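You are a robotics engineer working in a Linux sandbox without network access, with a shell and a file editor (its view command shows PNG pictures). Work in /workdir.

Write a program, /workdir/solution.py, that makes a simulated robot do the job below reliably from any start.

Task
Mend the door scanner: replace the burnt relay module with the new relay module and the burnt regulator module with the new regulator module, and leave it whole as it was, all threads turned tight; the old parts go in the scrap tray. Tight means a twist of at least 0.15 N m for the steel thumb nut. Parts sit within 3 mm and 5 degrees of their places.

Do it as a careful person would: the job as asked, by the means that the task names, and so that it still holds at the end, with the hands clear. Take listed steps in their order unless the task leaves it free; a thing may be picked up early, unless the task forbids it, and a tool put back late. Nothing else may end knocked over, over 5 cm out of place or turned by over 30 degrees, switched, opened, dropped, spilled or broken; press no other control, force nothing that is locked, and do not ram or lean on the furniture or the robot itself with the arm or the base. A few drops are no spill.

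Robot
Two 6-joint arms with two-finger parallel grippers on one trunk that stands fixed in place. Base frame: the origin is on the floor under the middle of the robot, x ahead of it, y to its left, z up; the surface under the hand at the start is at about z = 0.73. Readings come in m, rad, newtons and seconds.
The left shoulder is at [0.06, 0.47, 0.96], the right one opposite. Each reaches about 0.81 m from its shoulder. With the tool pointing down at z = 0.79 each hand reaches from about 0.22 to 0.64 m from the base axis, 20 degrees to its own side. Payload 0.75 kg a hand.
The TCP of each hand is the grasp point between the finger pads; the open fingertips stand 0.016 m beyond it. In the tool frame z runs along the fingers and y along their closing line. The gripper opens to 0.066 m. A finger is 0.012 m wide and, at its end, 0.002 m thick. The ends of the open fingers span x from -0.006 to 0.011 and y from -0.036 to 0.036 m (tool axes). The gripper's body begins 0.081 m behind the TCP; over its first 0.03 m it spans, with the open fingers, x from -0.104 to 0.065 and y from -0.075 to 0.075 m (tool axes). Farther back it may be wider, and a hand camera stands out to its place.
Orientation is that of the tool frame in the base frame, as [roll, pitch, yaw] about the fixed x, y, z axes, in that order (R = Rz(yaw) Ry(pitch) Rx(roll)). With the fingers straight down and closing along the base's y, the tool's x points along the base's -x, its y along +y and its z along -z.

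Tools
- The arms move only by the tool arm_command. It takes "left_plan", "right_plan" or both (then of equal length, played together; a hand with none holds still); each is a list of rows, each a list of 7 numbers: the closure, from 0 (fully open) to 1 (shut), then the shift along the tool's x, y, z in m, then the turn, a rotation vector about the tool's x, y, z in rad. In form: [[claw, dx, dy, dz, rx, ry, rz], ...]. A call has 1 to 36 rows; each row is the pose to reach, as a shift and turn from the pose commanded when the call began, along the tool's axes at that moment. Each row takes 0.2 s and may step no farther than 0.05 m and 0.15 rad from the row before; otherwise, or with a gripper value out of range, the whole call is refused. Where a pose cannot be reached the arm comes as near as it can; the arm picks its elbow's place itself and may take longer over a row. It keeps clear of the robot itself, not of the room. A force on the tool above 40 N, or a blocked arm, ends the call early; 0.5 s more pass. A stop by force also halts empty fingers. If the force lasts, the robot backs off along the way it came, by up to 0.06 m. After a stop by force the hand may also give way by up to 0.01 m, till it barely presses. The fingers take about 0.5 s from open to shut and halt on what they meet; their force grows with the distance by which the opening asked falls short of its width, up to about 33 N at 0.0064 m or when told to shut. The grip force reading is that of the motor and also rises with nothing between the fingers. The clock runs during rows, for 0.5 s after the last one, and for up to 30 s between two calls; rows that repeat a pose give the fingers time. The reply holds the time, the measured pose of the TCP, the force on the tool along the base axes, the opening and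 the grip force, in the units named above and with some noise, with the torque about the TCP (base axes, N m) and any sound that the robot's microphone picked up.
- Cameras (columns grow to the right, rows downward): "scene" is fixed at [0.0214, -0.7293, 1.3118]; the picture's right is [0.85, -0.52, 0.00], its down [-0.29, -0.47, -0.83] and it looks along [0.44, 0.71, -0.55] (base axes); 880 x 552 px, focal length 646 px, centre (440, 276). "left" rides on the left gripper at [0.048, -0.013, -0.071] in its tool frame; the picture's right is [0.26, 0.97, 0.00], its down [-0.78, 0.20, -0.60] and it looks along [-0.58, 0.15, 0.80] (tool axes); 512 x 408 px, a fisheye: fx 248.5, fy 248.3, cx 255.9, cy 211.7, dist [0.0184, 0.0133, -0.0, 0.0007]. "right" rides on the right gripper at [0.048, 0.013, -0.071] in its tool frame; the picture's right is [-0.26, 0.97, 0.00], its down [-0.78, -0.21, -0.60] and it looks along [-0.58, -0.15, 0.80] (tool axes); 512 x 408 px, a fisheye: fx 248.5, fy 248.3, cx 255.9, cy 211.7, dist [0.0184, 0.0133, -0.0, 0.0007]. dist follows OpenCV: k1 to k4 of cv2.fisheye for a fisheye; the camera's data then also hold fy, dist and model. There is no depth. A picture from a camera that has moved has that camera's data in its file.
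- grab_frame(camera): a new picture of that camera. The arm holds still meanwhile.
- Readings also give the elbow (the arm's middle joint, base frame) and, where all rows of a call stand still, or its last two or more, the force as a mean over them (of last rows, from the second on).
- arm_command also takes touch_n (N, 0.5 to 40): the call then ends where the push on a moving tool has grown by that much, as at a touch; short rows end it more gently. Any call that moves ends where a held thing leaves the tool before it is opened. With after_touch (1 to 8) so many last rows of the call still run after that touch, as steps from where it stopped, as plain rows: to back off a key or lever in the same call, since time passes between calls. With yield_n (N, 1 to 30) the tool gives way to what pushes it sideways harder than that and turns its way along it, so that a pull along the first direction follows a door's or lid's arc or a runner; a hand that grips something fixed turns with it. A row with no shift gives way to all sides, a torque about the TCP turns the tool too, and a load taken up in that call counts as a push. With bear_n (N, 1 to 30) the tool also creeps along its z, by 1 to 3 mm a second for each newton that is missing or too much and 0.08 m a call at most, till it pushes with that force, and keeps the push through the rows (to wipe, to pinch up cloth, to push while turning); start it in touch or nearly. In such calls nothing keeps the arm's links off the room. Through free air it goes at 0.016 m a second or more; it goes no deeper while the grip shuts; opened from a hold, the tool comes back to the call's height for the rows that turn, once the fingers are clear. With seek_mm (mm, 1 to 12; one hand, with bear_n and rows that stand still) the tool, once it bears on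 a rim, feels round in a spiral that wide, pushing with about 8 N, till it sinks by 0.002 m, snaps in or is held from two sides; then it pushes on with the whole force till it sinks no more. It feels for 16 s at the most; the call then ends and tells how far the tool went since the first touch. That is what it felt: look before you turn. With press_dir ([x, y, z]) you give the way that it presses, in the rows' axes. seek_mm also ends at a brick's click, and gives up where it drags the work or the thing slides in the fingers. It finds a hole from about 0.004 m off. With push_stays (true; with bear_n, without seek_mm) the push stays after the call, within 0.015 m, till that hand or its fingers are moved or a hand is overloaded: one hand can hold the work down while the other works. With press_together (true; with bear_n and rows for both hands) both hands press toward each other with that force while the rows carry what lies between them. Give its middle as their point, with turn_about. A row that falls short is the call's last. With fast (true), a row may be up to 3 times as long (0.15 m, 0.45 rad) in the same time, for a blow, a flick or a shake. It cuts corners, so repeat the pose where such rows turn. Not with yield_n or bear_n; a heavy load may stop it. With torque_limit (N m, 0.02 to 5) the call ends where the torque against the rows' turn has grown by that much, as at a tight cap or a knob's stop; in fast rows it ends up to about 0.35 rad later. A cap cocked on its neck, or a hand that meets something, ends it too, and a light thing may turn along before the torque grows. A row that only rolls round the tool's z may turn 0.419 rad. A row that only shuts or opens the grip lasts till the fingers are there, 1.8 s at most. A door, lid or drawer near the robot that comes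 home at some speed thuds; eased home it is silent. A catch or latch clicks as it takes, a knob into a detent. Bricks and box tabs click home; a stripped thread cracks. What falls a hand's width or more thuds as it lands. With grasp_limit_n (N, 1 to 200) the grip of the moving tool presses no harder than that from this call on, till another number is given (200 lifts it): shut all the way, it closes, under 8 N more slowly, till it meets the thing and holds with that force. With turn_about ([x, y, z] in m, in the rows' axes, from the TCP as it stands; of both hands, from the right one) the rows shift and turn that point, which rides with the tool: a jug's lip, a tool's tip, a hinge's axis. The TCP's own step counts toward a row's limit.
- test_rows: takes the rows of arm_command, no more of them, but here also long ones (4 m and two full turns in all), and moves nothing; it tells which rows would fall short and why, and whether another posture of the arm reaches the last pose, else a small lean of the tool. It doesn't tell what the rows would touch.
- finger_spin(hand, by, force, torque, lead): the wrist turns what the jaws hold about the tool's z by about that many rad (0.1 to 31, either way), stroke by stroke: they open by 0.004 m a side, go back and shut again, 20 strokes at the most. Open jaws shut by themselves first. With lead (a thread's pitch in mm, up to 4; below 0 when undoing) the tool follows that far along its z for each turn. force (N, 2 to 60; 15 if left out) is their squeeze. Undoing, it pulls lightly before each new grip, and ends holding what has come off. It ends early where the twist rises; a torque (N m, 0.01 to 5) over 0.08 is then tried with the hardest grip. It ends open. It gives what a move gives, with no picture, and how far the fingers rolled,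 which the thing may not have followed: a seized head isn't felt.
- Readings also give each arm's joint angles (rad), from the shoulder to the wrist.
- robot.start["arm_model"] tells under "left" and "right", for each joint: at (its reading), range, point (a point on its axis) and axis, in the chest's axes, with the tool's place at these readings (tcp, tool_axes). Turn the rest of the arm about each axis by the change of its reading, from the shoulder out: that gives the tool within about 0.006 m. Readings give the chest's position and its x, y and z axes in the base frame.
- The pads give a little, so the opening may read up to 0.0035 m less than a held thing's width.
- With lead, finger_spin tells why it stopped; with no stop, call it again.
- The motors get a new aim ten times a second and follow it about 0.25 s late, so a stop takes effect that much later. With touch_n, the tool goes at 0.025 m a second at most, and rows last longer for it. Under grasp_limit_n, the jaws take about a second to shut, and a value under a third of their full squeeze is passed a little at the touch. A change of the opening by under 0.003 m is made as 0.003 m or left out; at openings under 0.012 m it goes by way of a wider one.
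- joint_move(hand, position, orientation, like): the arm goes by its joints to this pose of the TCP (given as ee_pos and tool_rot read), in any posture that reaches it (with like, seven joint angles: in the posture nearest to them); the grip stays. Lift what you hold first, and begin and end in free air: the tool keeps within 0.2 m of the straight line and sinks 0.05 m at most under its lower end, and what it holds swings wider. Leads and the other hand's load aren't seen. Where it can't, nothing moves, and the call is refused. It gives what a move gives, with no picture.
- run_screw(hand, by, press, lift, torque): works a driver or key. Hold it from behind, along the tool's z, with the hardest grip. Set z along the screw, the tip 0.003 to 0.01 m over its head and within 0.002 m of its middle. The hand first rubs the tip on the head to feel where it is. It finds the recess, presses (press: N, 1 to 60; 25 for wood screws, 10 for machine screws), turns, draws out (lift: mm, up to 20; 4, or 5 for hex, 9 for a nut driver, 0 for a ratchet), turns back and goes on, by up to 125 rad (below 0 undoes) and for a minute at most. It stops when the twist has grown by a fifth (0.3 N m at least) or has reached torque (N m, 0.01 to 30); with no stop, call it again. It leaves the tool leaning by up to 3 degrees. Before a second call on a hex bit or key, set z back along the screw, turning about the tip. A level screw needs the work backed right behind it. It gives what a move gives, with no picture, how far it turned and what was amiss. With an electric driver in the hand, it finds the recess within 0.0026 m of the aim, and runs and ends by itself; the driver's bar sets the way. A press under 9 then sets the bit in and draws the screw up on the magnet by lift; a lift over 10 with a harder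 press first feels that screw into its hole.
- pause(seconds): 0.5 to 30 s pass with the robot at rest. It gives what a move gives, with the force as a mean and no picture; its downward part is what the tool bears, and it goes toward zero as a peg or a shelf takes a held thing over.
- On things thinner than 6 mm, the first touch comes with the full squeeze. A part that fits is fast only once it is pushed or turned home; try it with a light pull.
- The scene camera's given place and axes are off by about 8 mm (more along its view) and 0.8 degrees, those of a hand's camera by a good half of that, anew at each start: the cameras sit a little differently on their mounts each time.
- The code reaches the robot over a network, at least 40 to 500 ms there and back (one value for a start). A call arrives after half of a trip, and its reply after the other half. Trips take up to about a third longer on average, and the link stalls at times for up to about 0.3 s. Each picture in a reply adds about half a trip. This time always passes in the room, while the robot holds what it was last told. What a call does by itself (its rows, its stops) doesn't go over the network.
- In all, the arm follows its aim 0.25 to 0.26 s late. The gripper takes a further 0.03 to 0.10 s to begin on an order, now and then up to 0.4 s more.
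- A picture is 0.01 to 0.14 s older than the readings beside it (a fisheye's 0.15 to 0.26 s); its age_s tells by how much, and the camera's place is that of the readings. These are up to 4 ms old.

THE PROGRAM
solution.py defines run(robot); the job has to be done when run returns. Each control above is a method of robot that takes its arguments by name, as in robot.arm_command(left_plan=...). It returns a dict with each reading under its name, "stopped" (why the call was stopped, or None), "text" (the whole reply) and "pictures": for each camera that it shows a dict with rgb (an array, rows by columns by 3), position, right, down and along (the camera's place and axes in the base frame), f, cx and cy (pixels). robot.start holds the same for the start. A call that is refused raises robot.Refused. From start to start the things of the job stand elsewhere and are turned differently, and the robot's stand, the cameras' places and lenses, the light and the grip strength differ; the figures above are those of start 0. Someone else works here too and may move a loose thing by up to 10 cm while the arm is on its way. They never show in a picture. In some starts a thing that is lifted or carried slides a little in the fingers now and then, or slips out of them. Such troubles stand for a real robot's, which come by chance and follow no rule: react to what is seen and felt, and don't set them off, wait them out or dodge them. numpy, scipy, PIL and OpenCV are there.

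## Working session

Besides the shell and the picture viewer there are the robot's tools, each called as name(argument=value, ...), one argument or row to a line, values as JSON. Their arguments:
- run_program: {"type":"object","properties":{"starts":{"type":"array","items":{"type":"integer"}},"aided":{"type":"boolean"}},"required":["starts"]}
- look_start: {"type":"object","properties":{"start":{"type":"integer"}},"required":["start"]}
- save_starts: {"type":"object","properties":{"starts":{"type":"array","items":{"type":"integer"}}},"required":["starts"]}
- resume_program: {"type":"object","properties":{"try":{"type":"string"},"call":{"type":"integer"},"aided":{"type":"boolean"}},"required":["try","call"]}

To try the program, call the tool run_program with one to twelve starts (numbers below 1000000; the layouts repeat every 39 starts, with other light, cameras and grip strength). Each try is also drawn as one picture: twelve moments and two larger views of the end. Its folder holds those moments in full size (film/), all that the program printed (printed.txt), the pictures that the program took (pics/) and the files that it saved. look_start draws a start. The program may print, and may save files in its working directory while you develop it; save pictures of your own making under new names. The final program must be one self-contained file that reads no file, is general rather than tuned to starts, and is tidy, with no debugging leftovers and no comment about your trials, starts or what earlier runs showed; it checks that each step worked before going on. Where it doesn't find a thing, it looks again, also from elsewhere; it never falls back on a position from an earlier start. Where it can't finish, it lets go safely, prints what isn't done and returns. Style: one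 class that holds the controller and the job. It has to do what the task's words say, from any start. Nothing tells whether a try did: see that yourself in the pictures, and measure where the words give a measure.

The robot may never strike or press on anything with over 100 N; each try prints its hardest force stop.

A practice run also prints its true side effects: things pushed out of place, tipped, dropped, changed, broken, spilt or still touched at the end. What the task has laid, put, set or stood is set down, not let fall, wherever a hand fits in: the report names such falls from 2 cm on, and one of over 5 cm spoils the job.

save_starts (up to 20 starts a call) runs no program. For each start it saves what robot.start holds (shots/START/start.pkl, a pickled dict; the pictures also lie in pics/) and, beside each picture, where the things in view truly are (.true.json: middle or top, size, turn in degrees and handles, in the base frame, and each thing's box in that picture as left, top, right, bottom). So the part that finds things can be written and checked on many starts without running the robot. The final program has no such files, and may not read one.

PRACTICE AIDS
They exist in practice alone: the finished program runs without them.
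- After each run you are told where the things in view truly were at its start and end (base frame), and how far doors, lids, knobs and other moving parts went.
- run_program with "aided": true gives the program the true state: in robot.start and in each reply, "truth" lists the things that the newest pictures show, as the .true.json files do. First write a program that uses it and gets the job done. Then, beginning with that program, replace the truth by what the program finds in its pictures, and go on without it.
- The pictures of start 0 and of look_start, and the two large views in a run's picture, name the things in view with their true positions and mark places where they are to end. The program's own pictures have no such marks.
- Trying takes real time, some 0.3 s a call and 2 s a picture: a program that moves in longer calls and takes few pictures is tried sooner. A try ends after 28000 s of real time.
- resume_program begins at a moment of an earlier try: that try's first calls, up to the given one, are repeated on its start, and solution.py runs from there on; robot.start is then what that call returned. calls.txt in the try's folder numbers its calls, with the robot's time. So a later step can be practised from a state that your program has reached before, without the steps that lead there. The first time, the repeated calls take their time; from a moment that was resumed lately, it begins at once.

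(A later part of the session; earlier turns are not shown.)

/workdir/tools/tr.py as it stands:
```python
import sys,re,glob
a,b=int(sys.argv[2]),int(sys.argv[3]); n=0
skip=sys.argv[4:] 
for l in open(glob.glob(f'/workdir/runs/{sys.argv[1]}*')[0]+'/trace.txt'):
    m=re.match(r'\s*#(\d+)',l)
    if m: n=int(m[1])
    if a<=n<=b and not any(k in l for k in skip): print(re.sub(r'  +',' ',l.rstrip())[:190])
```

```bash
cd /workdir && ./py tools/tr.py 046_start66 0 30 trial | cut -c1-200 | head -30; ./py tools/tr.py 046_start68 0 30 trial | cut -c1-200 | head -20; grep -h "guesses scrap tray\|see . scrap tray" runs/046_*/trace.txt | cut -c1-150 | head -70
```

```text
#0 ===== STEP 0 survey [] t=0
#4 look_over left [380. 160.] 0.17 0
#6 guesses scanner 1.5s 0.78(471.7,30.9,-1.1|-1.5,t2) 0.19(647.4,-127.0,7.7|47.7,t2) 0.15(716.9,-34.5,3.5|90.6,t1)
#6 see l scanner: ok 0.85 d[ 0.5 -0.7 -1.1][ 0.7 -1.7 -0. ] (466.2,30.1,0.0|-0.6,t0) err[-1.8 -4.9 0.5] dyaw -0.6 tilt 0
#6 guesses scrap tray 0.7s 0.46(205.0,-99.8,15.8|-1.4,t2) 0.17(202.0,21.5,3.9|-0.5,t1) 0.07(490.7,31.1,2.7|-0.2,t0)
#6 see l scrap tray: ok 0.45 d[ 3. 1.5 -0.1][ 0. -0. 0.7] (197.6,-117.4,0.0|-0.8,t0) err[-181.4 147.6 0. ] dyaw -0.8 tilt 0
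#6 look_over left [465. 29. 741.] 0.15 0
#8 guesses scanner 1.7s 0.83(464.2,30.5,0.6|-0.6,t0) 0.18(648.9,-107.5,-3.1|46.4,t3) 0.10(676.9,1.1,1.0|79.3,t2)
#8 see l scanner: ok 0.91 d[-1. 0.9 0.6][ 0.2 -0. 0.1] (464.5,30.2,0.0|-0.4,t0) err[-3.5 -4.8 0.5] dyaw -0.4 tilt 0
#8 look_over left [464. 30. 741.] 0.13 1.5
#10 see l scanner: ok 0.97 d[-0.5 0.6 -2.7][ 0.1 0.1 -0.2] (463.9,31.0,0.0|-0.5,t0) err[-4.1 -4. 0.5] dyaw -0.5 tilt 0
#10 look_over left [464. 31. 741.] 0.13 -1.5
#13 see l scanner: ok 0.9 d[ 0.1 -0.3 1. ][-0. -0. 0.1] (464.1,30.6,0.0|-0.6,t0) err[-3.9 -4.4 0.5] dyaw -0.6 tilt 0
#13 look_over right [464. 31. 741.] 0.15 0
#18 guesses scanner 1.8s 0.75(461.7,46.4,3.4|-2.3,t5) 0.17(663.0,190.5,5.2|-36.2,t4) 0.05(303.5,46.5,1.2|0.1,t0)
#18 see r scanner: ok 0.89 d[-2.4 15.7 3.5][ 4. 2.6 -1.7] (466.7,29.4,0.0|-0.8,t0) err[-1.3 -5.6 0.5] dyaw -0.8 tilt 0
#18 look_over right [467. 29. 741.] 0.13 1.5
#20 see r scanner: ok 0.88 d[-1.3 0.5 -0.4][ 0.2 0.3 -0. ] (466.6,29.4,0.0|-0.6,t0) err[-1.4 -5.6 0.5] dyaw -0.6 tilt 0
#20 look_over right [467. 29. 741.] 0.13 -1.5
#23 see r scanner: ok 0.92 d[-0.2 0.6 0.3][ 0.2 -0.1 0. ] (466.6,29.4,0.0|-0.7,t0) err[-1.4 -5.6 0.5] dyaw -0.7 tilt 0
#23 ===== STEP 1 bring_scanner [] t=40
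#23 look_over left [380. 160.] 0.17 0
#27 guesses new relay 7.3s 0.92(445.9,220.6,1.5|117.7,t0) 0.84(447.9,219.5,-0.6|-62.6,t15) 0.47(444.7,220.0,22.2|70.2,t179) 0.47(444.0,219.9,22.5|158.0,t179)
#27 inspect new relay (445.9,220.6,1.5|117.7,t0)
#27 look_over left [446. 221. 754.] 0.074 -0.926
#29 look_over left [446. 221. 754.] 0.074 1.474
#0 ===== STEP 0 survey [] t=0
#4 look_over left [380. 160.] 0.17 0
#6 guesses scanner 1.4s 0.78(459.5,39.3,-6.6|-1.9,t3) 0.21(619.8,-137.0,4.4|47.3,t1) 0.17(642.9,-32.9,0.1|44.7,t3)
#6 see l scanner: ok 0.85 d[ 3.4 -4.1 -7. ][ 0.7 2.4 -0.1] (467.0,36.2,0.0|-2.4,t0) err[-1. 1.2 0.5] dyaw -2.4 tilt 0
#6 guesses scrap tray 0.7s 0.47(196.3,-103.0,6.4|-2.4,t1) 0.11(665.0,75.8,-11.5|-1.4,t1) 0.06(472.0,30.0,-3.2|-2.9,t1)
#6 see l scrap tray: ok 0.39 d[ 1.3 0.7 -0. ][ 0. -0. 0.2] (193.3,-109.9,0.0|-2.2,t0) err[-185.7 155.1 0. ] dyaw -2.2 tilt 0
#6 look_over left [467. 36. 741.] 0.15 0
#8 guesses scanner 1.6s 0.84(470.6,39.0,2.8|-2.4,t0) 0.21(678.0,-61.8,-1.7|39.5,t4) 0.20(654.1,-178.8,3.7|48.7,t1)
#8 see l scanner: ok 0.89 d[4.1 3.2 2.9][0.1 0.1 0.1] (468.6,35.5,0.0|-2.0,t0) err[0.6 0.5 0.5] dyaw -2.0 tilt 0
#8 look_over left [469. 36. 741.] 0.13 1.5
#10 see l scanner: ok 0.97 d[ 0.1 -0.3 0.1][-0.1 -0.1 -0.1] (468.5,36.0,0.0|-2.0,t0) err[0.5 1. 0.5] dyaw -2.0 tilt 0
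#10 look_over left [469. 36. 741.] 0.13 -1.5
#13 see l scanner: ok 0.88 d[-0.6 0.6 -0.2][0.1 0.2 0. ] (469.0,36.5,0.0|-2.0,t0) err[1. 1.5 0.5] dyaw -2.0 tilt 0
#13 look_over right [469. 37. 741.] 0.15 0
#18 guesses scanner 1.8s 0.77(471.1,20.5,-6.5|3.6,t4) 0.32(260.0,92.0,-3.1|1.8,t2) 0.13(626.2,114.8,-1.4|-42.5,t1)
#18 see r scanner: ok 0.9 d[ 2.2 -15.9 -6.6][-4.1 0.2 5.7] (471.4,40.8,0.0|-0.3,t0) err[3.4 5.8 0.5] dyaw -0.3 tilt 0
#18 look_over right [471. 41. 741.] 0.13 1.5
#20 see r scanner: ok 0.91 d[-1.1 -0.4 -0.2][-0.1 0.2 -0.1] (470.5,41.3,0.0|-0.6,t0) err[2.5 6.3 0.5] dyaw -0.6 tilt 0
#20 look_over right [471. 41. 741.] 0.13 -1.5
#23 see r scanner: ok 0.86 d[-0.4 0.3 -0.4][ 0. -0. -0.] (470.6,40.9,0.0|-0.8,t0) err[2.6 5.9 0.5] dyaw -0.8 tilt 0
#7 guesses scrap tray 0.4s 0.10(656.4,42.5,-5.9|80.2,t1)
#10 guesses scrap tray 0.8s 0.08(692.0,65.6,-4.6|89.3,t1) 0.07(654.8,-46.7,-9.5|-77.4,t1) 0.05(443.4,-146.9,-0.3|-13.3,t0)
#13 guesses scrap tray 0.9s 0.23(457.1,532.9,1.7|91.4,t0) 0.20(497.4,559.8,0.3|-0.9,t1) 0.20(365.4,529.8,2.6|91.8,t0)
#16 guesses scrap tray 0.9s 0.80(337.0,-415.7,-0.2|2.4,t0) 0.29(340.4,-458.7,-5.5|2.5,t0) 0.10(611.7,-245.4,-5.1|1.6,t2)
#16 see r scrap tray: ok 0.8 d[-0.1 -0.1 -0.1][ 0.  -0.1 -0. ] (336.8,-415.7,0.0|2.4,t0) err[ 7.8 -0.7  0. ] dyaw 2.4 tilt 0
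#396 see r scrap tray: ok 0.79 d[-1.2 -0.   0. ][ 0.   0.1 -0.4] (332.8,-415.5,0.0|0.7,t0) err[ 3.8 -0.5  0. ] dyaw 0.7 tilt 0
#486 see r scrap tray: ok 0.77 d[0.4 0.4 0.3][ 0.   0.  -0.1] (333.1,-415.6,0.0|0.6,t0) err[ 4.1 -0.6  0. ] dyaw 0.6 tilt 0
#6 guesses scrap tray 0.5s 0.10(688.2,-166.0,4.3|-0.2,t1) 0.09(695.5,119.3,8.2|90.8,t1) 0.04(321.8,49.9,0.5|43.8,t0)
#9 guesses scrap tray 0.8s 0.82(321.3,-311.7,-0.7|-2.3,t1) 0.09(436.5,-85.4,1.1|30.7,t0) 0.05(657.5,162.0,-4.8|88.8,t0)
#9 see r scrap tray: ok 0.71 d[-0.3 -0.   0.2][-0.1 -0.   0.1] (321.1,-311.2,0.0|-2.2,t0) err[-7.9  3.8  0. ] dyaw -2.2 tilt 0
#394 see r scrap tray: ok 0.62 d[ 0.1  1.3 -1. ][0.1 0.  0.6] (325.7,-311.9,0.0|-0.2,t0) err[-3.3  3.1  0. ] dyaw -0.2 tilt 0
#496 see r scrap tray: ok 0.61 d[-0.1 -0.2 -0.2][ 0.   0.  -0.5] (325.8,-312.4,0.0|-0.6,t0) err[-2.2  2.6  0. ] dyaw -0.6 tilt 0
#6 guesses scrap tray 0.7s 0.20(204.4,-46.4,3.7|-0.7,t1) 0.18(204.2,15.8,3.9|-0.3,t1) 0.09(674.6,82.9,-5.3|0.1,t0)
#9 guesses scrap tray 1.0s 0.74(395.8,-263.0,0.7|3.7,t3) 0.35(392.0,-219.9,1.1|3.6,t2) 0.33(398.5,-313.0,2.2|4.6,t1)
#9 see r scrap tray: ok 0.63 d[-0.9  1.   1.6][-1.2 -1.4  0. ] (391.8,-258.6,0.0|3.9,t0) err[12.8  6.4  0. ] dyaw 3.9 tilt 0
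#361 see r scrap tray: ok 0.69 d[ 0.5 -2.9 -0.1][-0.1 -0.   0. ] (385.3,-263.9,0.0|1.3,t0) err[6.3 1.1 0. ] dyaw 1.3 tilt 0
#457 see r scrap tray: ok 0.64 d[ 0.2 -0.7  0. ][-0. -0. -0.] (385.4,-264.5,0.0|1.3,t0) err[6.4 0.5 0. ] dyaw 1.3 tilt 0
#6 guesses scrap tray 0.7s 0.19(198.0,-80.7,2.0|-0.1,t0) 0.15(197.3,-18.9,1.3|0.6,t0) 0.05(662.7,67.4,-12.1|3.7,t2)
#9 guesses scrap tray 0.7s 0.82(374.2,-365.6,-1.7|-0.9,t0) 0.12(673.8,-81.1,-6.9|-1.1,t1) 0.11(677.7,54.3,-7.5|-1.4,t1)
#9 see r scrap tray: ok 0.71 d[-0.4 -0.6 -0. ][ 0.1  0.1 -0. ] (374.1,-364.9,0.0|-0.9,t0) err[-4.9  0.1  0. ] dyaw -0.9 tilt 0
#331 see r scrap tray: ok 0.71 d[-0.   2.3 -1. ][0.1 0.  0. ] (378.4,-365.1,0.0|-0.6,t0) err[-0.6 -0.1  0. ] dyaw -0.6 tilt 0
#462 see r scrap tray: ok 0.7 d[ 0.5 -0.  -0. ][0.  0.  0.1] (378.9,-365.2,0.0|-0.5,t0) err[-0.1 -0.2 -0. ] dyaw -0.5 tilt 0
#6 guesses scrap tray 0.5s 0.08(689.4,-169.6,4.2|-0.8,t1) 0.06(651.7,-94.7,-7.1|74.4,t0) 0.06(695.5,107.3,8.4|90.9,t1)
#9 guesses scrap tray 0.5s 0.83(338.0,-312.9,-0.9|1.5,t1) 0.51(339.7,-348.3,-5.3|1.6,t0) 0.02(693.2,169.7,2.7|90.3,t0)
#9 see r scrap tray: ok 0.75 d[-0.2 -0.2 -0.5][-0.4 -0.4  0.1] (337.0,-311.3,0.0|1.7,t0) err[8.  3.7 0. ] dyaw 1.7 tilt 0
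#349 see r scrap tray: ok 0.73 d[ 0.4  1.4 -0.1][ 0.1 -0.  -0. ] (330.9,-315.1,0.0|0.3,t0) err[ 1.9 -0.1  0. ] dyaw 0.3 tilt 0
#436 see r scrap tray: ok 0.7 d[-0.1  0.4 -0.1][ 0.  0. -0.] (330.7,-314.9,0.0|0.3,t0) err[1.7 0.1 0. ] dyaw 0.3 tilt 0
#6 guesses scrap tray 0.4s 0.08(663.9,-129.2,2.8|44.8,t1) 0.06(684.3,-72.9,2.5|-43.7,t1)
#9 guesses scrap tray 0.7s 0.81(319.7,-315.3,-0.3|-3.4,t0) 0.06(672.1,166.2,-3.5|89.1,t0) 0.03(438.5,-17.5,1.5|-2.9,t0)
#9 see r scrap tray: ok 0.72 d[-0.2 -0.1  0. ][-0. -0. -0.] (319.6,-315.2,0.0|-3.4,t0) err[-9.4 -0.2  0. ] dyaw -3.4 tilt 0
#370 see r scrap tray: ok 0.67 d[-0.5  1.8  0.2][ 0.1  0.  -0. ] (329.9,-314.7,0.0|-1.0,t0) err[0.9 0.3 0. ] dyaw -1.0 tilt 0
#483 see r scrap tray: ok 0.67 d[-0.1  0.4 -0. ][ 0.   0.  -0.1] (330.0,-314.6,0.0|-1.0,t0) err[1.  0.4 0. ] dyaw -1.0 tilt 0
#6 guesses scrap tray 0.8s 0.22(199.8,24.5,4.3|-3.9,t1) 0.10(675.4,93.3,-9.7|-0.2,t2) 0.08(473.5,93.2,-2.5|0.3,t1)
#9 guesses scrap tray 1.0s 0.80(374.0,-222.4,-0.5|-4.4,t2) 0.44(353.0,-194.7,-6.1|85.6,t2) 0.44(377.7,-243.7,-13.6|-3.8,t0)
#9 see r scrap tray: ok 0.82 d[-0.2 -0.1 -0. ][-1.2  0.3  0.1] (375.1,-217.8,0.0|-4.6,t0) err[-3.9 -2.8  0. ] dyaw -4.6 tilt 0
#336 see r scrap tray: ok 0.71 d[1.1 0.5 0.2][ 0.  -0.1  0.1] (375.5,-213.6,0.0|-0.9,t0) err[-3.5  1.4  0. ] dyaw -0.9 tilt 0
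#424 see r scrap tray: ok 0.69 d[ 0.1 -0.1  0.2][-0.  -0.  -0.1] (375.2,-213.5,0.0|-0.8,t0) err[-3.8  1.5  0. ] dyaw -0.8 tilt 0
#6 guesses scrap tray 0.7s 0.46(205.0,-99.8,15.8|-1.4,t2) 0.17(202.0,21.5,3.9|-0.5,t1) 0.07(490.7,31.1,2.7|-0.2,t0)
#6 see l scrap tray: ok 0.45 d[ 3.   1.5 -0.1][ 0.  -0.   0.7] (197.6,-117.4,0.0|-0.8,t0) err[-181.4  147.6    0. ] dyaw -0.8 tilt 0
#335 see r scrap tray: NO 0.07 d[-2.5  2.   0.1][ 0.   0.  -1.3] (199.3,-118.5,0.0|-0.5,t0) err[-179.7  146.5    0. ] dyaw -0.5 tilt 0
#335 see r scrap tray: NO 0.07 d[-10.   -0.7   0. ][-0.   0.   2.6] (199.3,-118.5,0.0|-0.5,t0) err[-179.7  146.5    0. ] dyaw -0.5 tilt 0
#344 guesses scrap tray 0.8s 0.71(386.5,-272.5,-12.5|-1.2,t5) 0.37(380.3,-228.3,-6.8|5.1,t2) 0.01(577.8,196.4,-0.3|-0.1,t0)
#344 see r scrap tray: ok 0.41 d[ 4.2 -3.3 -0.1][0.  0.  0.7] (383.4,-270.1,0.0|-0.5,t0) err[ 4.4 -5.1  0. ] dyaw -0.5 tilt 0
#366 see r scrap tray: ok 0.7 d[-9.7  0.8 -0.7][ 0.1  0.2 -0.1] (376.2,-269.4,0.0|-1.0,t0) err[-2.8 -4.4  0. ] dyaw -1.0 tilt 0
#455 see r scrap tray: ok 0.66 d[-0.1  0.7 -0.3][0.1 0.  0.3] (376.0,-268.9,0.0|-0.7,t0) err[-3.  -3.9  0. ] dyaw -0.7 tilt 0
#6 guesses scrap tray 0.4s 0.18(178.0,-20.6,2.0|-0.7,t0) 0.13(656.3,89.3,-10.9|88.1,t2)
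#9 guesses scrap tray 0.8s 0.82(323.3,-362.8,-0.3|-1.5,t0) 0.11(662.3,83.0,-4.8|-76.7,t0) 0.07(429.2,-76.6,0.3|-1.4,t0)
#9 see r scrap tray: ok 0.73 d[-0.2 -0.1 -0. ][-0. -0. -0.] (323.2,-362.7,0.0|-1.6,t0) err[-5.8  2.3  0. ] dyaw -1.6 tilt 0
#340 see r scrap tray: ok 0.72 d[-0.3  1.7 -0.5][0.1 0.  0.1] (323.1,-365.3,0.0|-0.2,t0) err[-5.9 -0.3  0. ] dyaw -0.2 tilt 0
#414 see r scrap tray: ok 0.69 d[ 0.4  0.5 -0.1][ 0.   0.  -0.1] (323.2,-364.9,0.0|-0.4,t0) err[-5.8  0.1  0. ] dyaw -0.4 tilt 0
#6 guesses scrap tray 0.7s 0.47(196.3,-103.0,6.4|-2.4,t1) 0.11(665.0,75.8,-11.5|-1.4,t1) 0.06(472.0,30.0,-3.2|-2.9,t1)
#6 see l scrap tray: ok 0.39 d[ 1.3  0.7 -0. ][ 0.  -0.   0.2] (193.3,-109.9,0.0|-2.2,t0) err[-185.7  155.1    0. ] dyaw -2.2 tilt 0
#397 see r scrap tray: NO 0.02 d[-0.4 -0.8 -0. ][-0.   0.   0.1] (200.1,-111.2,0.0|-1.0,t0) err[-178.9  153.8    0. ] dyaw -1.0 tilt 0
#397 see r scrap tray: NO 0.05 d[-5.8 -1.  -0. ][-0.   0.  -2.3] (200.1,-111.2,0.0|-1.0,t0) err[-178.9  153.8    0. ] dyaw -1.0 tilt 0
#406 guesses scrap tray 1.0s 0.72(380.2,-260.6,-9.1|-1.5,t4) 0.64(388.9,-271.3,-17.6|-1.5,t1) 0.14(197.1,-90.4,0.7|-1.1,t0)
#406 see r scrap tray: ok 0.4 d[ 0.9 -2.1 -0.4][0.  0.  0.4] (376.0,-258.4,0.0|-1.1,t0) err[-3.   6.6  0. ] dyaw -1.1 tilt 0
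#437 see r scrap tray: ok 0.78 d[-4.1  1.1 -0.5][ 0.1  0.1 -0.1] (372.7,-257.1,0.0|-1.4,t0) err[-6.3  7.9  0. ] dyaw -1.4 tilt 0
#515 see r scrap tray: ok 0.73 d[ 0.5  0.  -0.4][ 0. -0.  0.] (373.2,-257.1,0.0|-1.4,t0) err[-5.8  7.9  0. ] dyaw -1.4 tilt 0
#6 guesses scrap tray 0.7s 0.22(194.4,-50.0,1.8|-1.3,t0) 0.20(200.8,30.1,-0.1|-1.1,t1) 0.17(681.0,77.5,-5.5|87.2,t2)
#9 guesses scrap tray 0.8s 0.83(388.9,-367.6,-3.2|0.7,t1) 0.34(385.7,-317.6,1.8|2.2,t2) 0.09(477.7,-63.8,-4.4|1.5,t0)
#9 see r scrap tray: ok 0.7 d[ 2.5 -4.2 -7.7][-1.1 -0.3  0. ] (388.1,-363.9,0.0|0.5,t0) err[9.1 1.1 0. ] dyaw 0.5 tilt 0
#354 see r scrap tray: ok 0.79 d[ 0.5  2.2 -0.1][ 0.1 -0.   0.2] (376.7,-364.5,0.0|0.1,t0) err[-2.3  0.5  0. ] dyaw 0.1 tilt 0
#440 see r scrap tray: ok 0.74 d[ 0.3 -0.   0.1][-0.  0. -0.] (376.8,-364.4,0.0|0.1,t0) err[-2.2  0.6  0. ] dyaw 0.1 tilt 0
#7 guesses scrap tray 0.5s 0.36(644.4,500.0,2.0|87.8,t0) 0.11(692.8,33.9,4.5|79.6,t0) 0.08(618.7,45.2,-4.5|60.8,t1)
#10 guesses scrap tray 0.8s 0.09(667.0,37.6,-7.9|-82.6,t0) 0.04(653.6,-33.0,-2.4|90.6,t1) 0.02(429.0,-157.2,-0.6|-1.6,t1)
#13 guesses scrap tray 0.9s 0.21(360.4,517.8,3.5|91.2,t2) 0.12(465.2,544.1,0.4|0.2,t1) 0.11(417.7,544.4,-1.2|0.3,t1)
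#16 guesses scrap tray 0.9s 0.79(326.5,-417.4,-1.3|-1.4,t1) 0.36(303.5,-445.5,-10.2|-90.9,t1) 0.09(604.0,-260.8,-5.6|-0.9,t1)
#16 see r scrap tray: ok 0.82 d[-0.  -0.3 -1.1][ 0.  -0.1 -0. ] (326.6,-417.0,0.0|-1.5,t0) err[-2.4 -2.   0. ] dyaw -1.5 tilt 0
#359 see r scrap tray: ok 0.78 d[-0.   0.   0.3][-0.   0.  -0.2] (325.6,-413.7,0.0|-1.0,t0) err[-3.4  1.3  0. ] dyaw -1.0 tilt 0
#451 see r scrap tray: ok 0.77 d[-0.3 -0.1  0.1][-0.  0. -0.] (325.6,-414.0,0.0|-0.9,t0) err[-3.4  1.   0. ] dyaw -0.9 tilt 0
```

```bash
cd /workdir && ls && wc -l src/*.py && cat src/1_geo.py
```

```text
backup
build.sh
dev.sh
pics
py
runs
shots
solution.py
src
start0
tools
view
  429 src/1_geo.py
  237 src/2_arm.py
  363 src/3_ctl.py
  615 src/4_job.py
 1644 total
"""Mend the door scanner: swap its two burnt modules for the new ones and close it up again.

The arms are soft and their readings are off, so all fine work goes by the hand cameras: models of the parts are
fitted to the edges in each picture, and one Kalman filter keeps the parts' poses together with the arms' errors.
A hand's pose is that of the point midway between its fingertips.
"""
from functools import cache
from itertools import combinations, islice, product
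from operator import itemgetter
from types import SimpleNamespace

import cv2
import numpy as np
from scipy.linalg import block_diag
from scipy.spatial.transform import Rotation

MM = 0.001
UP = np.array([0.0, 0.0, 1.0])
DOWN = np.diag([-1.0, 1.0, -1.0])
BOARD_TOP = 0.741
BOARD_COLOUR = (110, 125, 140)
first_of = itemgetter(0)


# Poses

def turn(vector):
    return Rotation.from_rotvec(vector).as_matrix()


def turn_of(matrix):
    return Rotation.from_matrix(matrix[:3, :3]).as_rotvec()


def yaw_of(pose):
    return np.arctan2(pose[1, 0] - pose[0, 1], pose[0, 0] + pose[1, 1])


def frame(place=(0, 0, 0), axes=np.eye(3)):
    pose = np.eye(4)
    pose[:3, :3], pose[:3, 3] = axes, place
    return pose


def standing(place, yaw=0.0, height=BOARD_TOP):
    return frame((place[0], place[1], height), turn(yaw * UP))


def inverse(pose):
    return frame(-pose[:3, :3].T @ pose[:3, 3], pose[:3, :3].T)


def apply(pose, points):
    return np.asarray(points) @ pose[:3, :3].T + pose[:3, 3]


def unit(vectors):
    return vectors / (np.linalg.norm(vectors, axis=-1, keepdims=True) + 1e-12)


def nudge(step, pivot):
    """The motion that turns by step[3:] about the pivot and shifts by step[:3]."""
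    axes = turn(step[3:])
    return frame(pivot + step[:3] - axes @ pivot, axes)


def moved(pose, shift, twist=(0, 0, 0)):
    return nudge(np.r_[shift, twist], pose[:3, 3]) @ pose


def raised(pose, height):
    return moved(pose, height * UP)


def backed(pose, distance):
    return pose @ frame(-distance * UP)


def tilt_of(pose):
    return np.arccos(np.clip(pose[2, 2], -1, 1))


def difference(goal, pose):
    """The shift and turn, in the outer frame's axes, that lead from a pose to a goal."""
    return np.r_[goal[:3, 3] - pose[:3, 3], turn_of(goal[:3, :3] @ pose[:3, :3].T)]


def spiral(count, gap):
    """Level shifts that begin with none and spread evenly outward."""
    numbers = np.arange(count)
    return gap * np.sqrt(numbers)[:, None] * np.c_[np.cos(2.4 * numbers), np.sin(2.4 * numbers), 0 * numbers]


def carried(lever):
    """What turns a nudge about one point into the same nudge about a point this far from it."""
    return np.block([[np.eye(3), np.cross(np.eye(3), lever).T], [np.zeros((3, 3)), np.eye(3)]])


# Shapes. A solid is a row: round or not, middle, half sizes, colour, and the weight of its edges in a fit, which is
# negative for bare metal, whose brightness can't be foretold. A body is a pair of solids and their pose.

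def block(x, y, across, along, foot, top, colour=(0, 0, 0), weight=1):
    return [0, *(MM * np.array([x, y, (foot + top) / 2, across / 2, along / 2, (top - foot) / 2])), *colour, weight]


def disc(x, y, diameter, foot, top, colour, weight=1):
    return [1, *block(x, y, diameter, diameter, foot, top, colour, weight)[1:]]


def bounds(bodies):
    """The lowest and the highest corner of the upright box round bodies."""
    signs = np.array(list(product((-1, 1), repeat=3)))[:, None]
    points = np.vstack([apply(pose, solids[:, 1:4] + signs * solids[:, 4:7]).reshape(-1, 3) for solids, pose in bodies])
    return points.min(0), points.max(0)


def middle_of(bodies):
    return np.mean(bounds(bodies), 0)


def gap_between(box, other):
    return np.maximum(other[0] - box[1], box[0] - other[1])[..., :2].max(-1)


def crossings(solids, pose, origins, directions):
    """How far rays go till they enter, and till they leave, the extent of each solid along each of its axes."""
    origin = apply(inverse(pose), origins)[:, None] - solids[:, 1:4]
    way = (directions @ pose[:3, :3] + 1e-12)[:, None]
    middle, half = -origin / way, solids[:, 4:7] / np.abs(way)
    near, far = middle - half, middle + half
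    discs = solids[:, 0] == 1
    flat = (way[..., :2] ** 2).sum(-1)
    closest = -(origin[:, discs, :2] * way[..., :2]).sum(-1) / flat
    chord = closest ** 2 - ((origin[:, discs, :2] ** 2).sum(-1) - solids[discs, 4] ** 2) / flat
    chord = np.where(chord > 0, np.sqrt(np.abs(chord)), -np.inf)
    near[:, discs, :2], far[:, discs, :2] = (closest - chord)[..., None], (closest + chord)[..., None]
    return near, far


def cast(eye, directions, bodies):
    """Depth, colour and face number of what rays meet first among bodies."""
    count = len(directions)
    depth, colour, face = np.full(count, np.inf), np.full((count, 3), BOARD_COLOUR, float), np.full(count, -1)
    for number, (solids, pose) in enumerate(bodies):
        near, far = crossings(solids, pose, eye[None], directions)
        enter = near.max(-1)
        enter[(enter > far.min(-1)) | (enter < 0)] = np.inf
        first, each = enter.argmin(1), np.arange(count)
        side, nearer = near[each, first].argmax(-1), enter[each, first] < depth
        depth[nearer] = enter[each, first][nearer]
        colour[nearer] = (solids[first, 7:10] * np.where(np.abs(pose[2, side]) > 0.7, 1, 0.7)[:, None])[nearer]
        face[nearer] = (1000 * number + 3 * first + side)[nearer]
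    return depth, colour, face


def overlap(points, way, bodies, margin=0.0):
    """How far points must go this way to be past all bodies by a margin."""
    most = -np.inf
    for solids, pose in bodies:
        solids = solids + margin * np.isin(np.arange(11), (4, 5, 6))
        size = np.linalg.norm(np.abs(solids[:, 1:4]) + solids[:, 4:7], axis=1).max()
        near, far = crossings(solids, pose, points[np.linalg.norm(np.cross(points - pose[:3, 3], way), axis=1) < size], way[None])
        most = far.min(-1)[far.min(-1) > near.max(-1)].max(initial=most)
    return most


def outline(solids, eye, spacing):
    """Points, tangents and solid numbers along the edges of solids, as seen from an eye in their frame."""
    points, tangents, owners = [], [], []
    for number, solid in enumerate(solids):
        middle, half = solid[1:4], solid[4:7]
        step = spacing * np.linalg.norm(middle - eye)
        levels = (1, -1) if half[2] > 0.3 * MM else (1,)
        lines = []
        if solid[0]:
            angle = np.linspace(0, 2 * np.pi, max(10, int(2 * np.pi * half[0] / step)), endpoint=False)
            ring = np.c_[np.cos(angle), np.sin(angle), 0 * angle]
            for level in levels:
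                points.append(middle + half * (ring + level * UP))
                tangents.append(np.cross(UP, ring))
            towards = eye - middle
            spread = np.arccos(half[0] / max(half[0], np.hypot(*towards[:2])))
            for angle in np.arctan2(towards[1], towards[0]) + np.array([-spread, spread]):
                lines.append(([np.cos(angle), np.sin(angle), 0], 2))
        else:
            for a in (-1, 1):
                lines += [([0, a, level], 0) for level in levels] + [([a, 0, level], 1) for level in levels]
                lines += [([a, b, 0], 2) for b in (-1, 1)]
        for corner, axis in lines:
            count = min(int(2 * half[axis] / step + 0.3), 40)
            along = (np.arange(count) + 0.7) / (count + 0.4) * 2 - 1
            points.append(middle + half * (corner + along[:, None] * np.eye(3)[axis]))
            tangents.append(np.tile(np.eye(3)[axis], (count, 1)))
        owners += [number] * (sum(map(len, points)) - len(owners))
    return np.vstack(points), np.vstack(tangents), np.array(owners, int)


def skeleton(bodies):
    """Points along all edges of bodies."""
    return np.vstack([apply(pose, outline(solids, 10 * UP, 0.0008)[0]) for solids, pose in bodies] + [np.zeros((0, 3))])


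def struts(corners, count):
    """Points along the lines between all corners of a convex shape."""
    return np.vstack([np.linspace(first, last, count) for first, last in combinations(corners, 2)])


def lying(solids, tilt):
    """The pose in which solids, tilted by this rotation vector, rest on the origin."""
    points = skeleton([(solids, frame(axes=turn(tilt)))])
    return frame(-np.r_[(points.min(0) + points.max(0))[:2] / 2, points[:, 2].min()], turn(tilt))


# Pictures

def project(lens, points):
    """Pixels of points given in a fisheye's frame."""
    side = np.hypot(points[:, 0], points[:, 1]) + 1e-12
    angle = np.arctan2(side, points[:, 2])
    radius = angle * np.polyval([*lens["dist"][::-1], 1], angle ** 2)
    return points[:, :2] * (radius / side)[:, None] * [lens["f"], lens["fy"]] + [lens["cx"], lens["cy"]]


def rays(lens, pixels):
    """Unit rays in a fisheye's frame through pixels."""
    flat = (pixels - [lens["cx"], lens["cy"]]) / [lens["f"], lens["fy"]]
    angle = radius = np.linalg.norm(flat, axis=1) + 1e-12
    for _ in range(8):
        angle = radius / np.polyval([*lens["dist"][::-1], 1], angle ** 2)
    return np.c_[flat * (np.sin(angle) / radius)[:, None], np.cos(angle)]


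def pixels_of(view, points):
    return project(view.lens, apply(inverse(view.pose), points))


def tone(rgb):
    """Log colours, with brightness counting less than hue so that shadows matter little."""
    logs = np.log(np.asarray(rgb, np.float32) + 12)
    return logs - 0.6 * logs.mean(-1, keepdims=True)


def sample(image, pixels):
    pixels = pixels.astype(np.float32)
    return cv2.remap(image, pixels[..., 0], pixels[..., 1], cv2.INTER_LINEAR, borderMode=cv2.BORDER_REPLICATE)


def contrast(change, expected):
    """The part of a change of tone that is as expected, and the size expected; where none is, any change will do."""
    size, grey = np.linalg.norm(expected, axis=-1), expected.mean(-1, keepdims=True)
    hue = expected - grey
    way = unit(hue + grey * np.minimum(grey ** 2 / ((hue ** 2).mean(-1, keepdims=True) + 1e-9), 1))
    along = np.where(size > 0, (change * way).sum(-1), np.linalg.norm(change, axis=-1))
    return along, np.where(size > 0, np.minimum(size, 0.7), 0.3)


def edges_seen(view, bodies, others, spacing=0.016):
    """The bodies' edge points that the view should show, with the change of tone expected across each."""
    eye, found = view.pose[:3, 3], []
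    for number, (solids, pose) in enumerate(bodies):
        point, tangent, owner = outline(solids, apply(inverse(pose), eye), spacing)
        found.append((apply(pose, point), tangent @ pose[:3, :3].T, 1000 * number + 3 * owner, solids[owner, 10]))
    points, tangents, owners, weights = map(np.concatenate, zip(*found))
    pixels = pixels_of(view, points)
    along = pixels_of(view, points + MM * tangents) - pixels
    normals, reach = unit(along[:, ::-1] * [1, -1]), np.linalg.norm(points - eye, axis=1)
    beside = pixels + np.array([-2.2, -0.15, 0.15, 2.2])[:, None, None] * normals
    depth, colour, face = cast(eye, rays(view.lens, beside.reshape(-1, 2)) @ view.pose[:3, :3].T, bodies + others)
    depth, colour, face = depth.reshape(4, -1), colour.reshape(4, -1, 3), face.reshape(4, -1)
    own = ((face >= owners) & (face < owners + 3) & (np.abs(depth - reach) < 2 * MM))[1:3].any(0)
    change = (tone(colour[2]) - tone(colour[1])) * (weights > 0)[:, None]
    alone = np.abs(colour[[0, 3]] - colour[[1, 2]]).max((0, 2)) < 1
    size = np.where(weights < 0, 1, np.linalg.norm(change, axis=1))
    weights = np.abs(weights) * np.where(alone, 1, 0.3) * np.minimum(size / 0.4, 1) ** 2
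    keep = own & (face[1] != face[2]) & (size > 0.05)
    keep &= (sample(view.clear, pixels[None])[0] > 0) & (np.linalg.norm(along, axis=1) * reach > 0.06)
    return SimpleNamespace(points=points[keep], normals=normals[keep], change=change[keep], owners=owners[keep],
                           weights=weights[keep])


def edges_of(view, bodies, others):
    """The edges of bodies that move as one among others, as a function of their motion."""
    return lambda motion: edges_seen(view, [(solids, motion @ pose) for solids, pose in bodies], others)


def slopes(view, points, pivot):
    """Pixels of points, and how they shift with each part of a nudge."""
    pixels = pixels_of(view, points)
    shifted = [pixels_of(view, apply(nudge(step, pivot), points)) for step in 1e-5 * np.eye(6)]
    return pixels, (np.stack(shifted, -1) - pixels[..., None]) / 1e-5


def measure(view, edges, pixels, span):
    """How far along its normal each edge lies from its pixel, and how clearly it shows."""
    steps = np.arange(-span - 2, span + 2.1, 0.5)
    each = np.arange(len(pixels))
    line = pixels[:, None] + steps[:, None] * edges.normals[:, None]
    aside = edges.normals[:, None, ::-1] * [1, -1]
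    profile = sum(sample(view.rgb, line + k * aside) for k in (-1, 0, 1)) / 3
    change = tone(profile[:, 4:]) - tone(profile[:, :-4])
    response, size = contrast(change, edges.change[:, None])
    match = response / (np.linalg.norm(change, axis=2) + 1e-6)
    peak = (response[:, 1:-1] >= response[:, :-2]) & (response[:, 1:-1] >= response[:, 2:])
    clarity = (np.clip(response / (0.03 + 0.35 * size), 0, 1) * np.clip(2 * match - 0.5, 0, 1))[:, 1:-1] * peak
    best = (clarity * np.exp(-0.5 * (steps[3:-3] / span) ** 2)).argmax(1)
    local = profile[each[:, None], np.clip(best[:, None] + 3 + np.arange(-5, 6), 0, len(steps) - 1)]
    rise = np.einsum("nsc,nc->ns", np.diff(local, axis=1), unit(local[:, 8] - local[:, 2]))
    rise = np.clip(rise - 0.3 * rise.max(1, keepdims=True), 0, None) ** 2
    offset = steps[best + 3] + (rise * (np.arange(-4.5, 5) / 2)).sum(1) / (rise.sum(1) + 1e-9)
    return offset, clarity[each, best]


def search(view, edges, pivot, root):
    """The nudge, among those that the spread allows, that lays the edges best on the picture."""
    rng = np.random.default_rng(0)
    pixels, slope = slopes(view, edges.points, pivot)
    width = np.sqrt(((slope @ root) ** 2).sum((1, 2)).mean())
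    best, scale = np.zeros((1, 6)), 1.0
    while width * scale > 1.2:
        blur = np.clip(width * scale / 5, 1, 3)
        tries = best[rng.integers(len(best), size=1000)] + scale * rng.normal(size=(1000, 6))
        tries[:len(best)] = best
        few = rng.permutation(len(pixels))[:200]
        smooth = cv2.GaussianBlur(view.tones, (0, 0), blur)
        spots = pixels[few] + np.tensordot(tries @ root.T, slope[few], (1, 2))
        across = (0.7 + blur) * edges.normals[few]
        response, size = contrast(sample(smooth, spots + across) - sample(smooth, spots - across), edges.change[few])
        score = np.clip(response / (0.03 + 0.5 * size), -0.2, 1) @ edges.weights[few] / edges.weights[few].sum()
        best = tries[np.argsort(0.004 * (tries ** 2).sum(1) - score)[:15]]
        scale *= 0.55
    return root @ best[0]


def share_of(edges, found):
    """The share of edges found, in which the few short ones that fix a long thing's place count as much as the rest."""
    moments = [(edges.normals.T * weights) @ edges.normals + 0.03 * weights.sum() * np.eye(2)
               for weights in (edges.weights * found, edges.weights)]
    return np.sqrt(np.linalg.det(moments[0]) / np.linalg.det(moments[1]))


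def fit(view, model, pivot, root, motion=None):
    """Move a model till its edges lie on the view's picture, beginning with the given motion or with a search.

    root is a square root of the covariance of the nudge about the pivot. Returns the motion, the share of the edges
    found in place (None if they are out of sight), and the covariance that is left.
    """
    unseen = np.eye(4), None, root @ root.T
    if motion is None:
        edges = model(np.eye(4))
        if len(edges.points) < 12:
            return unseen
        motion = nudge(search(view, edges, pivot, root), pivot)
    for spans in ((4, 3, 3), (2.5, 2, 2)):
        edges, start = model(motion), inverse(motion)
        if len(edges.points) < 12:
            return unseen
        for span in spans:
            pixels, slope = slopes(view, apply(motion @ start, edges.points), apply(motion, pivot))
            offsets, found = measure(view, edges, pixels, span)
            rows = np.einsum("ni,nij->nj", edges.normals, slope) @ root
            gone = np.linalg.solve(root, np.r_[apply(motion, pivot) - pivot, turn_of(motion)])
            step = np.zeros(6)
            for _ in range(5):
                weighted = rows.T * edges.weights * found / (1 + ((offsets - rows @ step) / (0.35 * span)) ** 2) ** 2
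                normal = weighted @ rows + np.eye(6)
                step = np.linalg.solve(normal, weighted @ offsets - gone)
            motion = nudge(root @ step, apply(motion, pivot)) @ motion
    return motion, share_of(edges, found * (np.abs(offsets - rows @ step) < 1)), root @ np.linalg.inv(normal) @ root.T


def resemblance(view, bodies, others):
    """The correlation between the picture's colours and those expected of bodies, in what the others don't explain."""
    corners = pixels_of(view, np.array(list(product(*zip(*bounds(bodies))))))
    pixels = np.array(list(product(*np.linspace(corners.min(0), corners.max(0), 30).T)))
    pixels = pixels[sample(view.clear, pixels[None])[0] > 0]
    if len(pixels) < 200:
        return 0
    directions = rays(view.lens, pixels) @ view.pose[:3, :3].T
    tones = [tone(cast(view.pose[:3, 3], directions, each)[1]) for each in (others, bodies + others)]
    without, expected, seen = (unit((each - each.mean(0)).ravel()) for each in (*tones, sample(view.tones, pixels[None])[0]))
    return unit(expected - (expected @ without) * without) @ unit(seen - (seen @ without) * without)


def grain(tones):
    """How clearly and in which direction tones change, whichever side is the brighter."""
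    rows, columns = np.gradient(tones, axis=(0, 1))
    doubled = ((rows + 1j * columns) ** 2).sum(2)
    return np.dstack([doubled.real, doubled.imag]) / (np.abs(doubled)[..., None] + 0.001)


def correlate(image, pattern):
    return sum(cv2.filter2D(image[..., k], -1, pattern[..., k]) for k in range(image.shape[2]))


def look_alikes(view, bodies, area, level, count):
    """Scores and poses of the spots in an area, this far over the board, that look most like the bodies from above."""
    cell, eye = np.linalg.norm(bounds(bodies)[1][:2]) / 12, 50 * UP
    across = cell * np.arange(-16, 17)
    directions = unit(np.array(list(product(across, across, [0]))) - eye)
    depth, _, face = cast(eye, directions, bodies)
    height = BOARD_TOP + level + eye[2] - np.median(depth[face >= 0])
    xs, ys = (np.arange(first - 8 * cell, last + 8 * cell, cell) for first, last in zip(*area))
    grid = np.stack(np.meshgrid(xs, ys, [height], indexing="ij"), -1)[:, :, 0]
    pixels = pixels_of(view, grid.reshape(-1, 3)).reshape(len(xs), len(ys), 2)
    clear = sample(view.clear, pixels) > 0
    if not clear.any():
        return []
    tones = sample(cv2.GaussianBlur(view.tones, (0, 0), 0.3 * view.lens["f"] * cell / (view.pose[2, 3] - height)), pixels)
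    lines = grain(tones) * clear[..., None]
    tones = (tones - np.median(tones[clear], axis=0)) * clear[..., None]
    yaws, scores = np.arange(24) * np.pi / 12, []
    for yaw in yaws:
        _, colour, face = cast(eye, directions @ turn(yaw * UP), bodies)
        support = cv2.dilate((face >= 0).reshape(33, 33).astype(np.float32), np.ones((7, 7)))
        support /= support.sum()
        pattern = cv2.GaussianBlur(tone(colour).reshape(33, 33, 3), (0, 0), 0.6)
        drawing = grain(pattern)
        pattern -= np.tensordot(support, pattern)
        own = np.tensordot(support, pattern ** 2).sum()
        seen = cv2.filter2D((tones ** 2).sum(2), -1, support) - (cv2.filter2D(tones, -1, support) ** 2).sum(2)
        scores.append(correlate(tones, support[..., None] * pattern) / np.sqrt(own * (seen + 0.2 * own))
                      + correlate(lines, drawing) / np.linalg.norm(drawing, axis=2).sum())
    best, found = np.max(scores, 0) * clear, []
    while len(found) < count and best.max() > 0.3:
        spot = np.unravel_index(best.argmax(), best.shape)
        yaw = yaws[np.argmax([score[spot] for score in scores])]
        found.append((best[spot], standing(grid[spot], yaw, BOARD_TOP + level)))
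        best[np.linalg.norm(grid - grid[spot], axis=2) < 8 * cell] = 0
    return found
```

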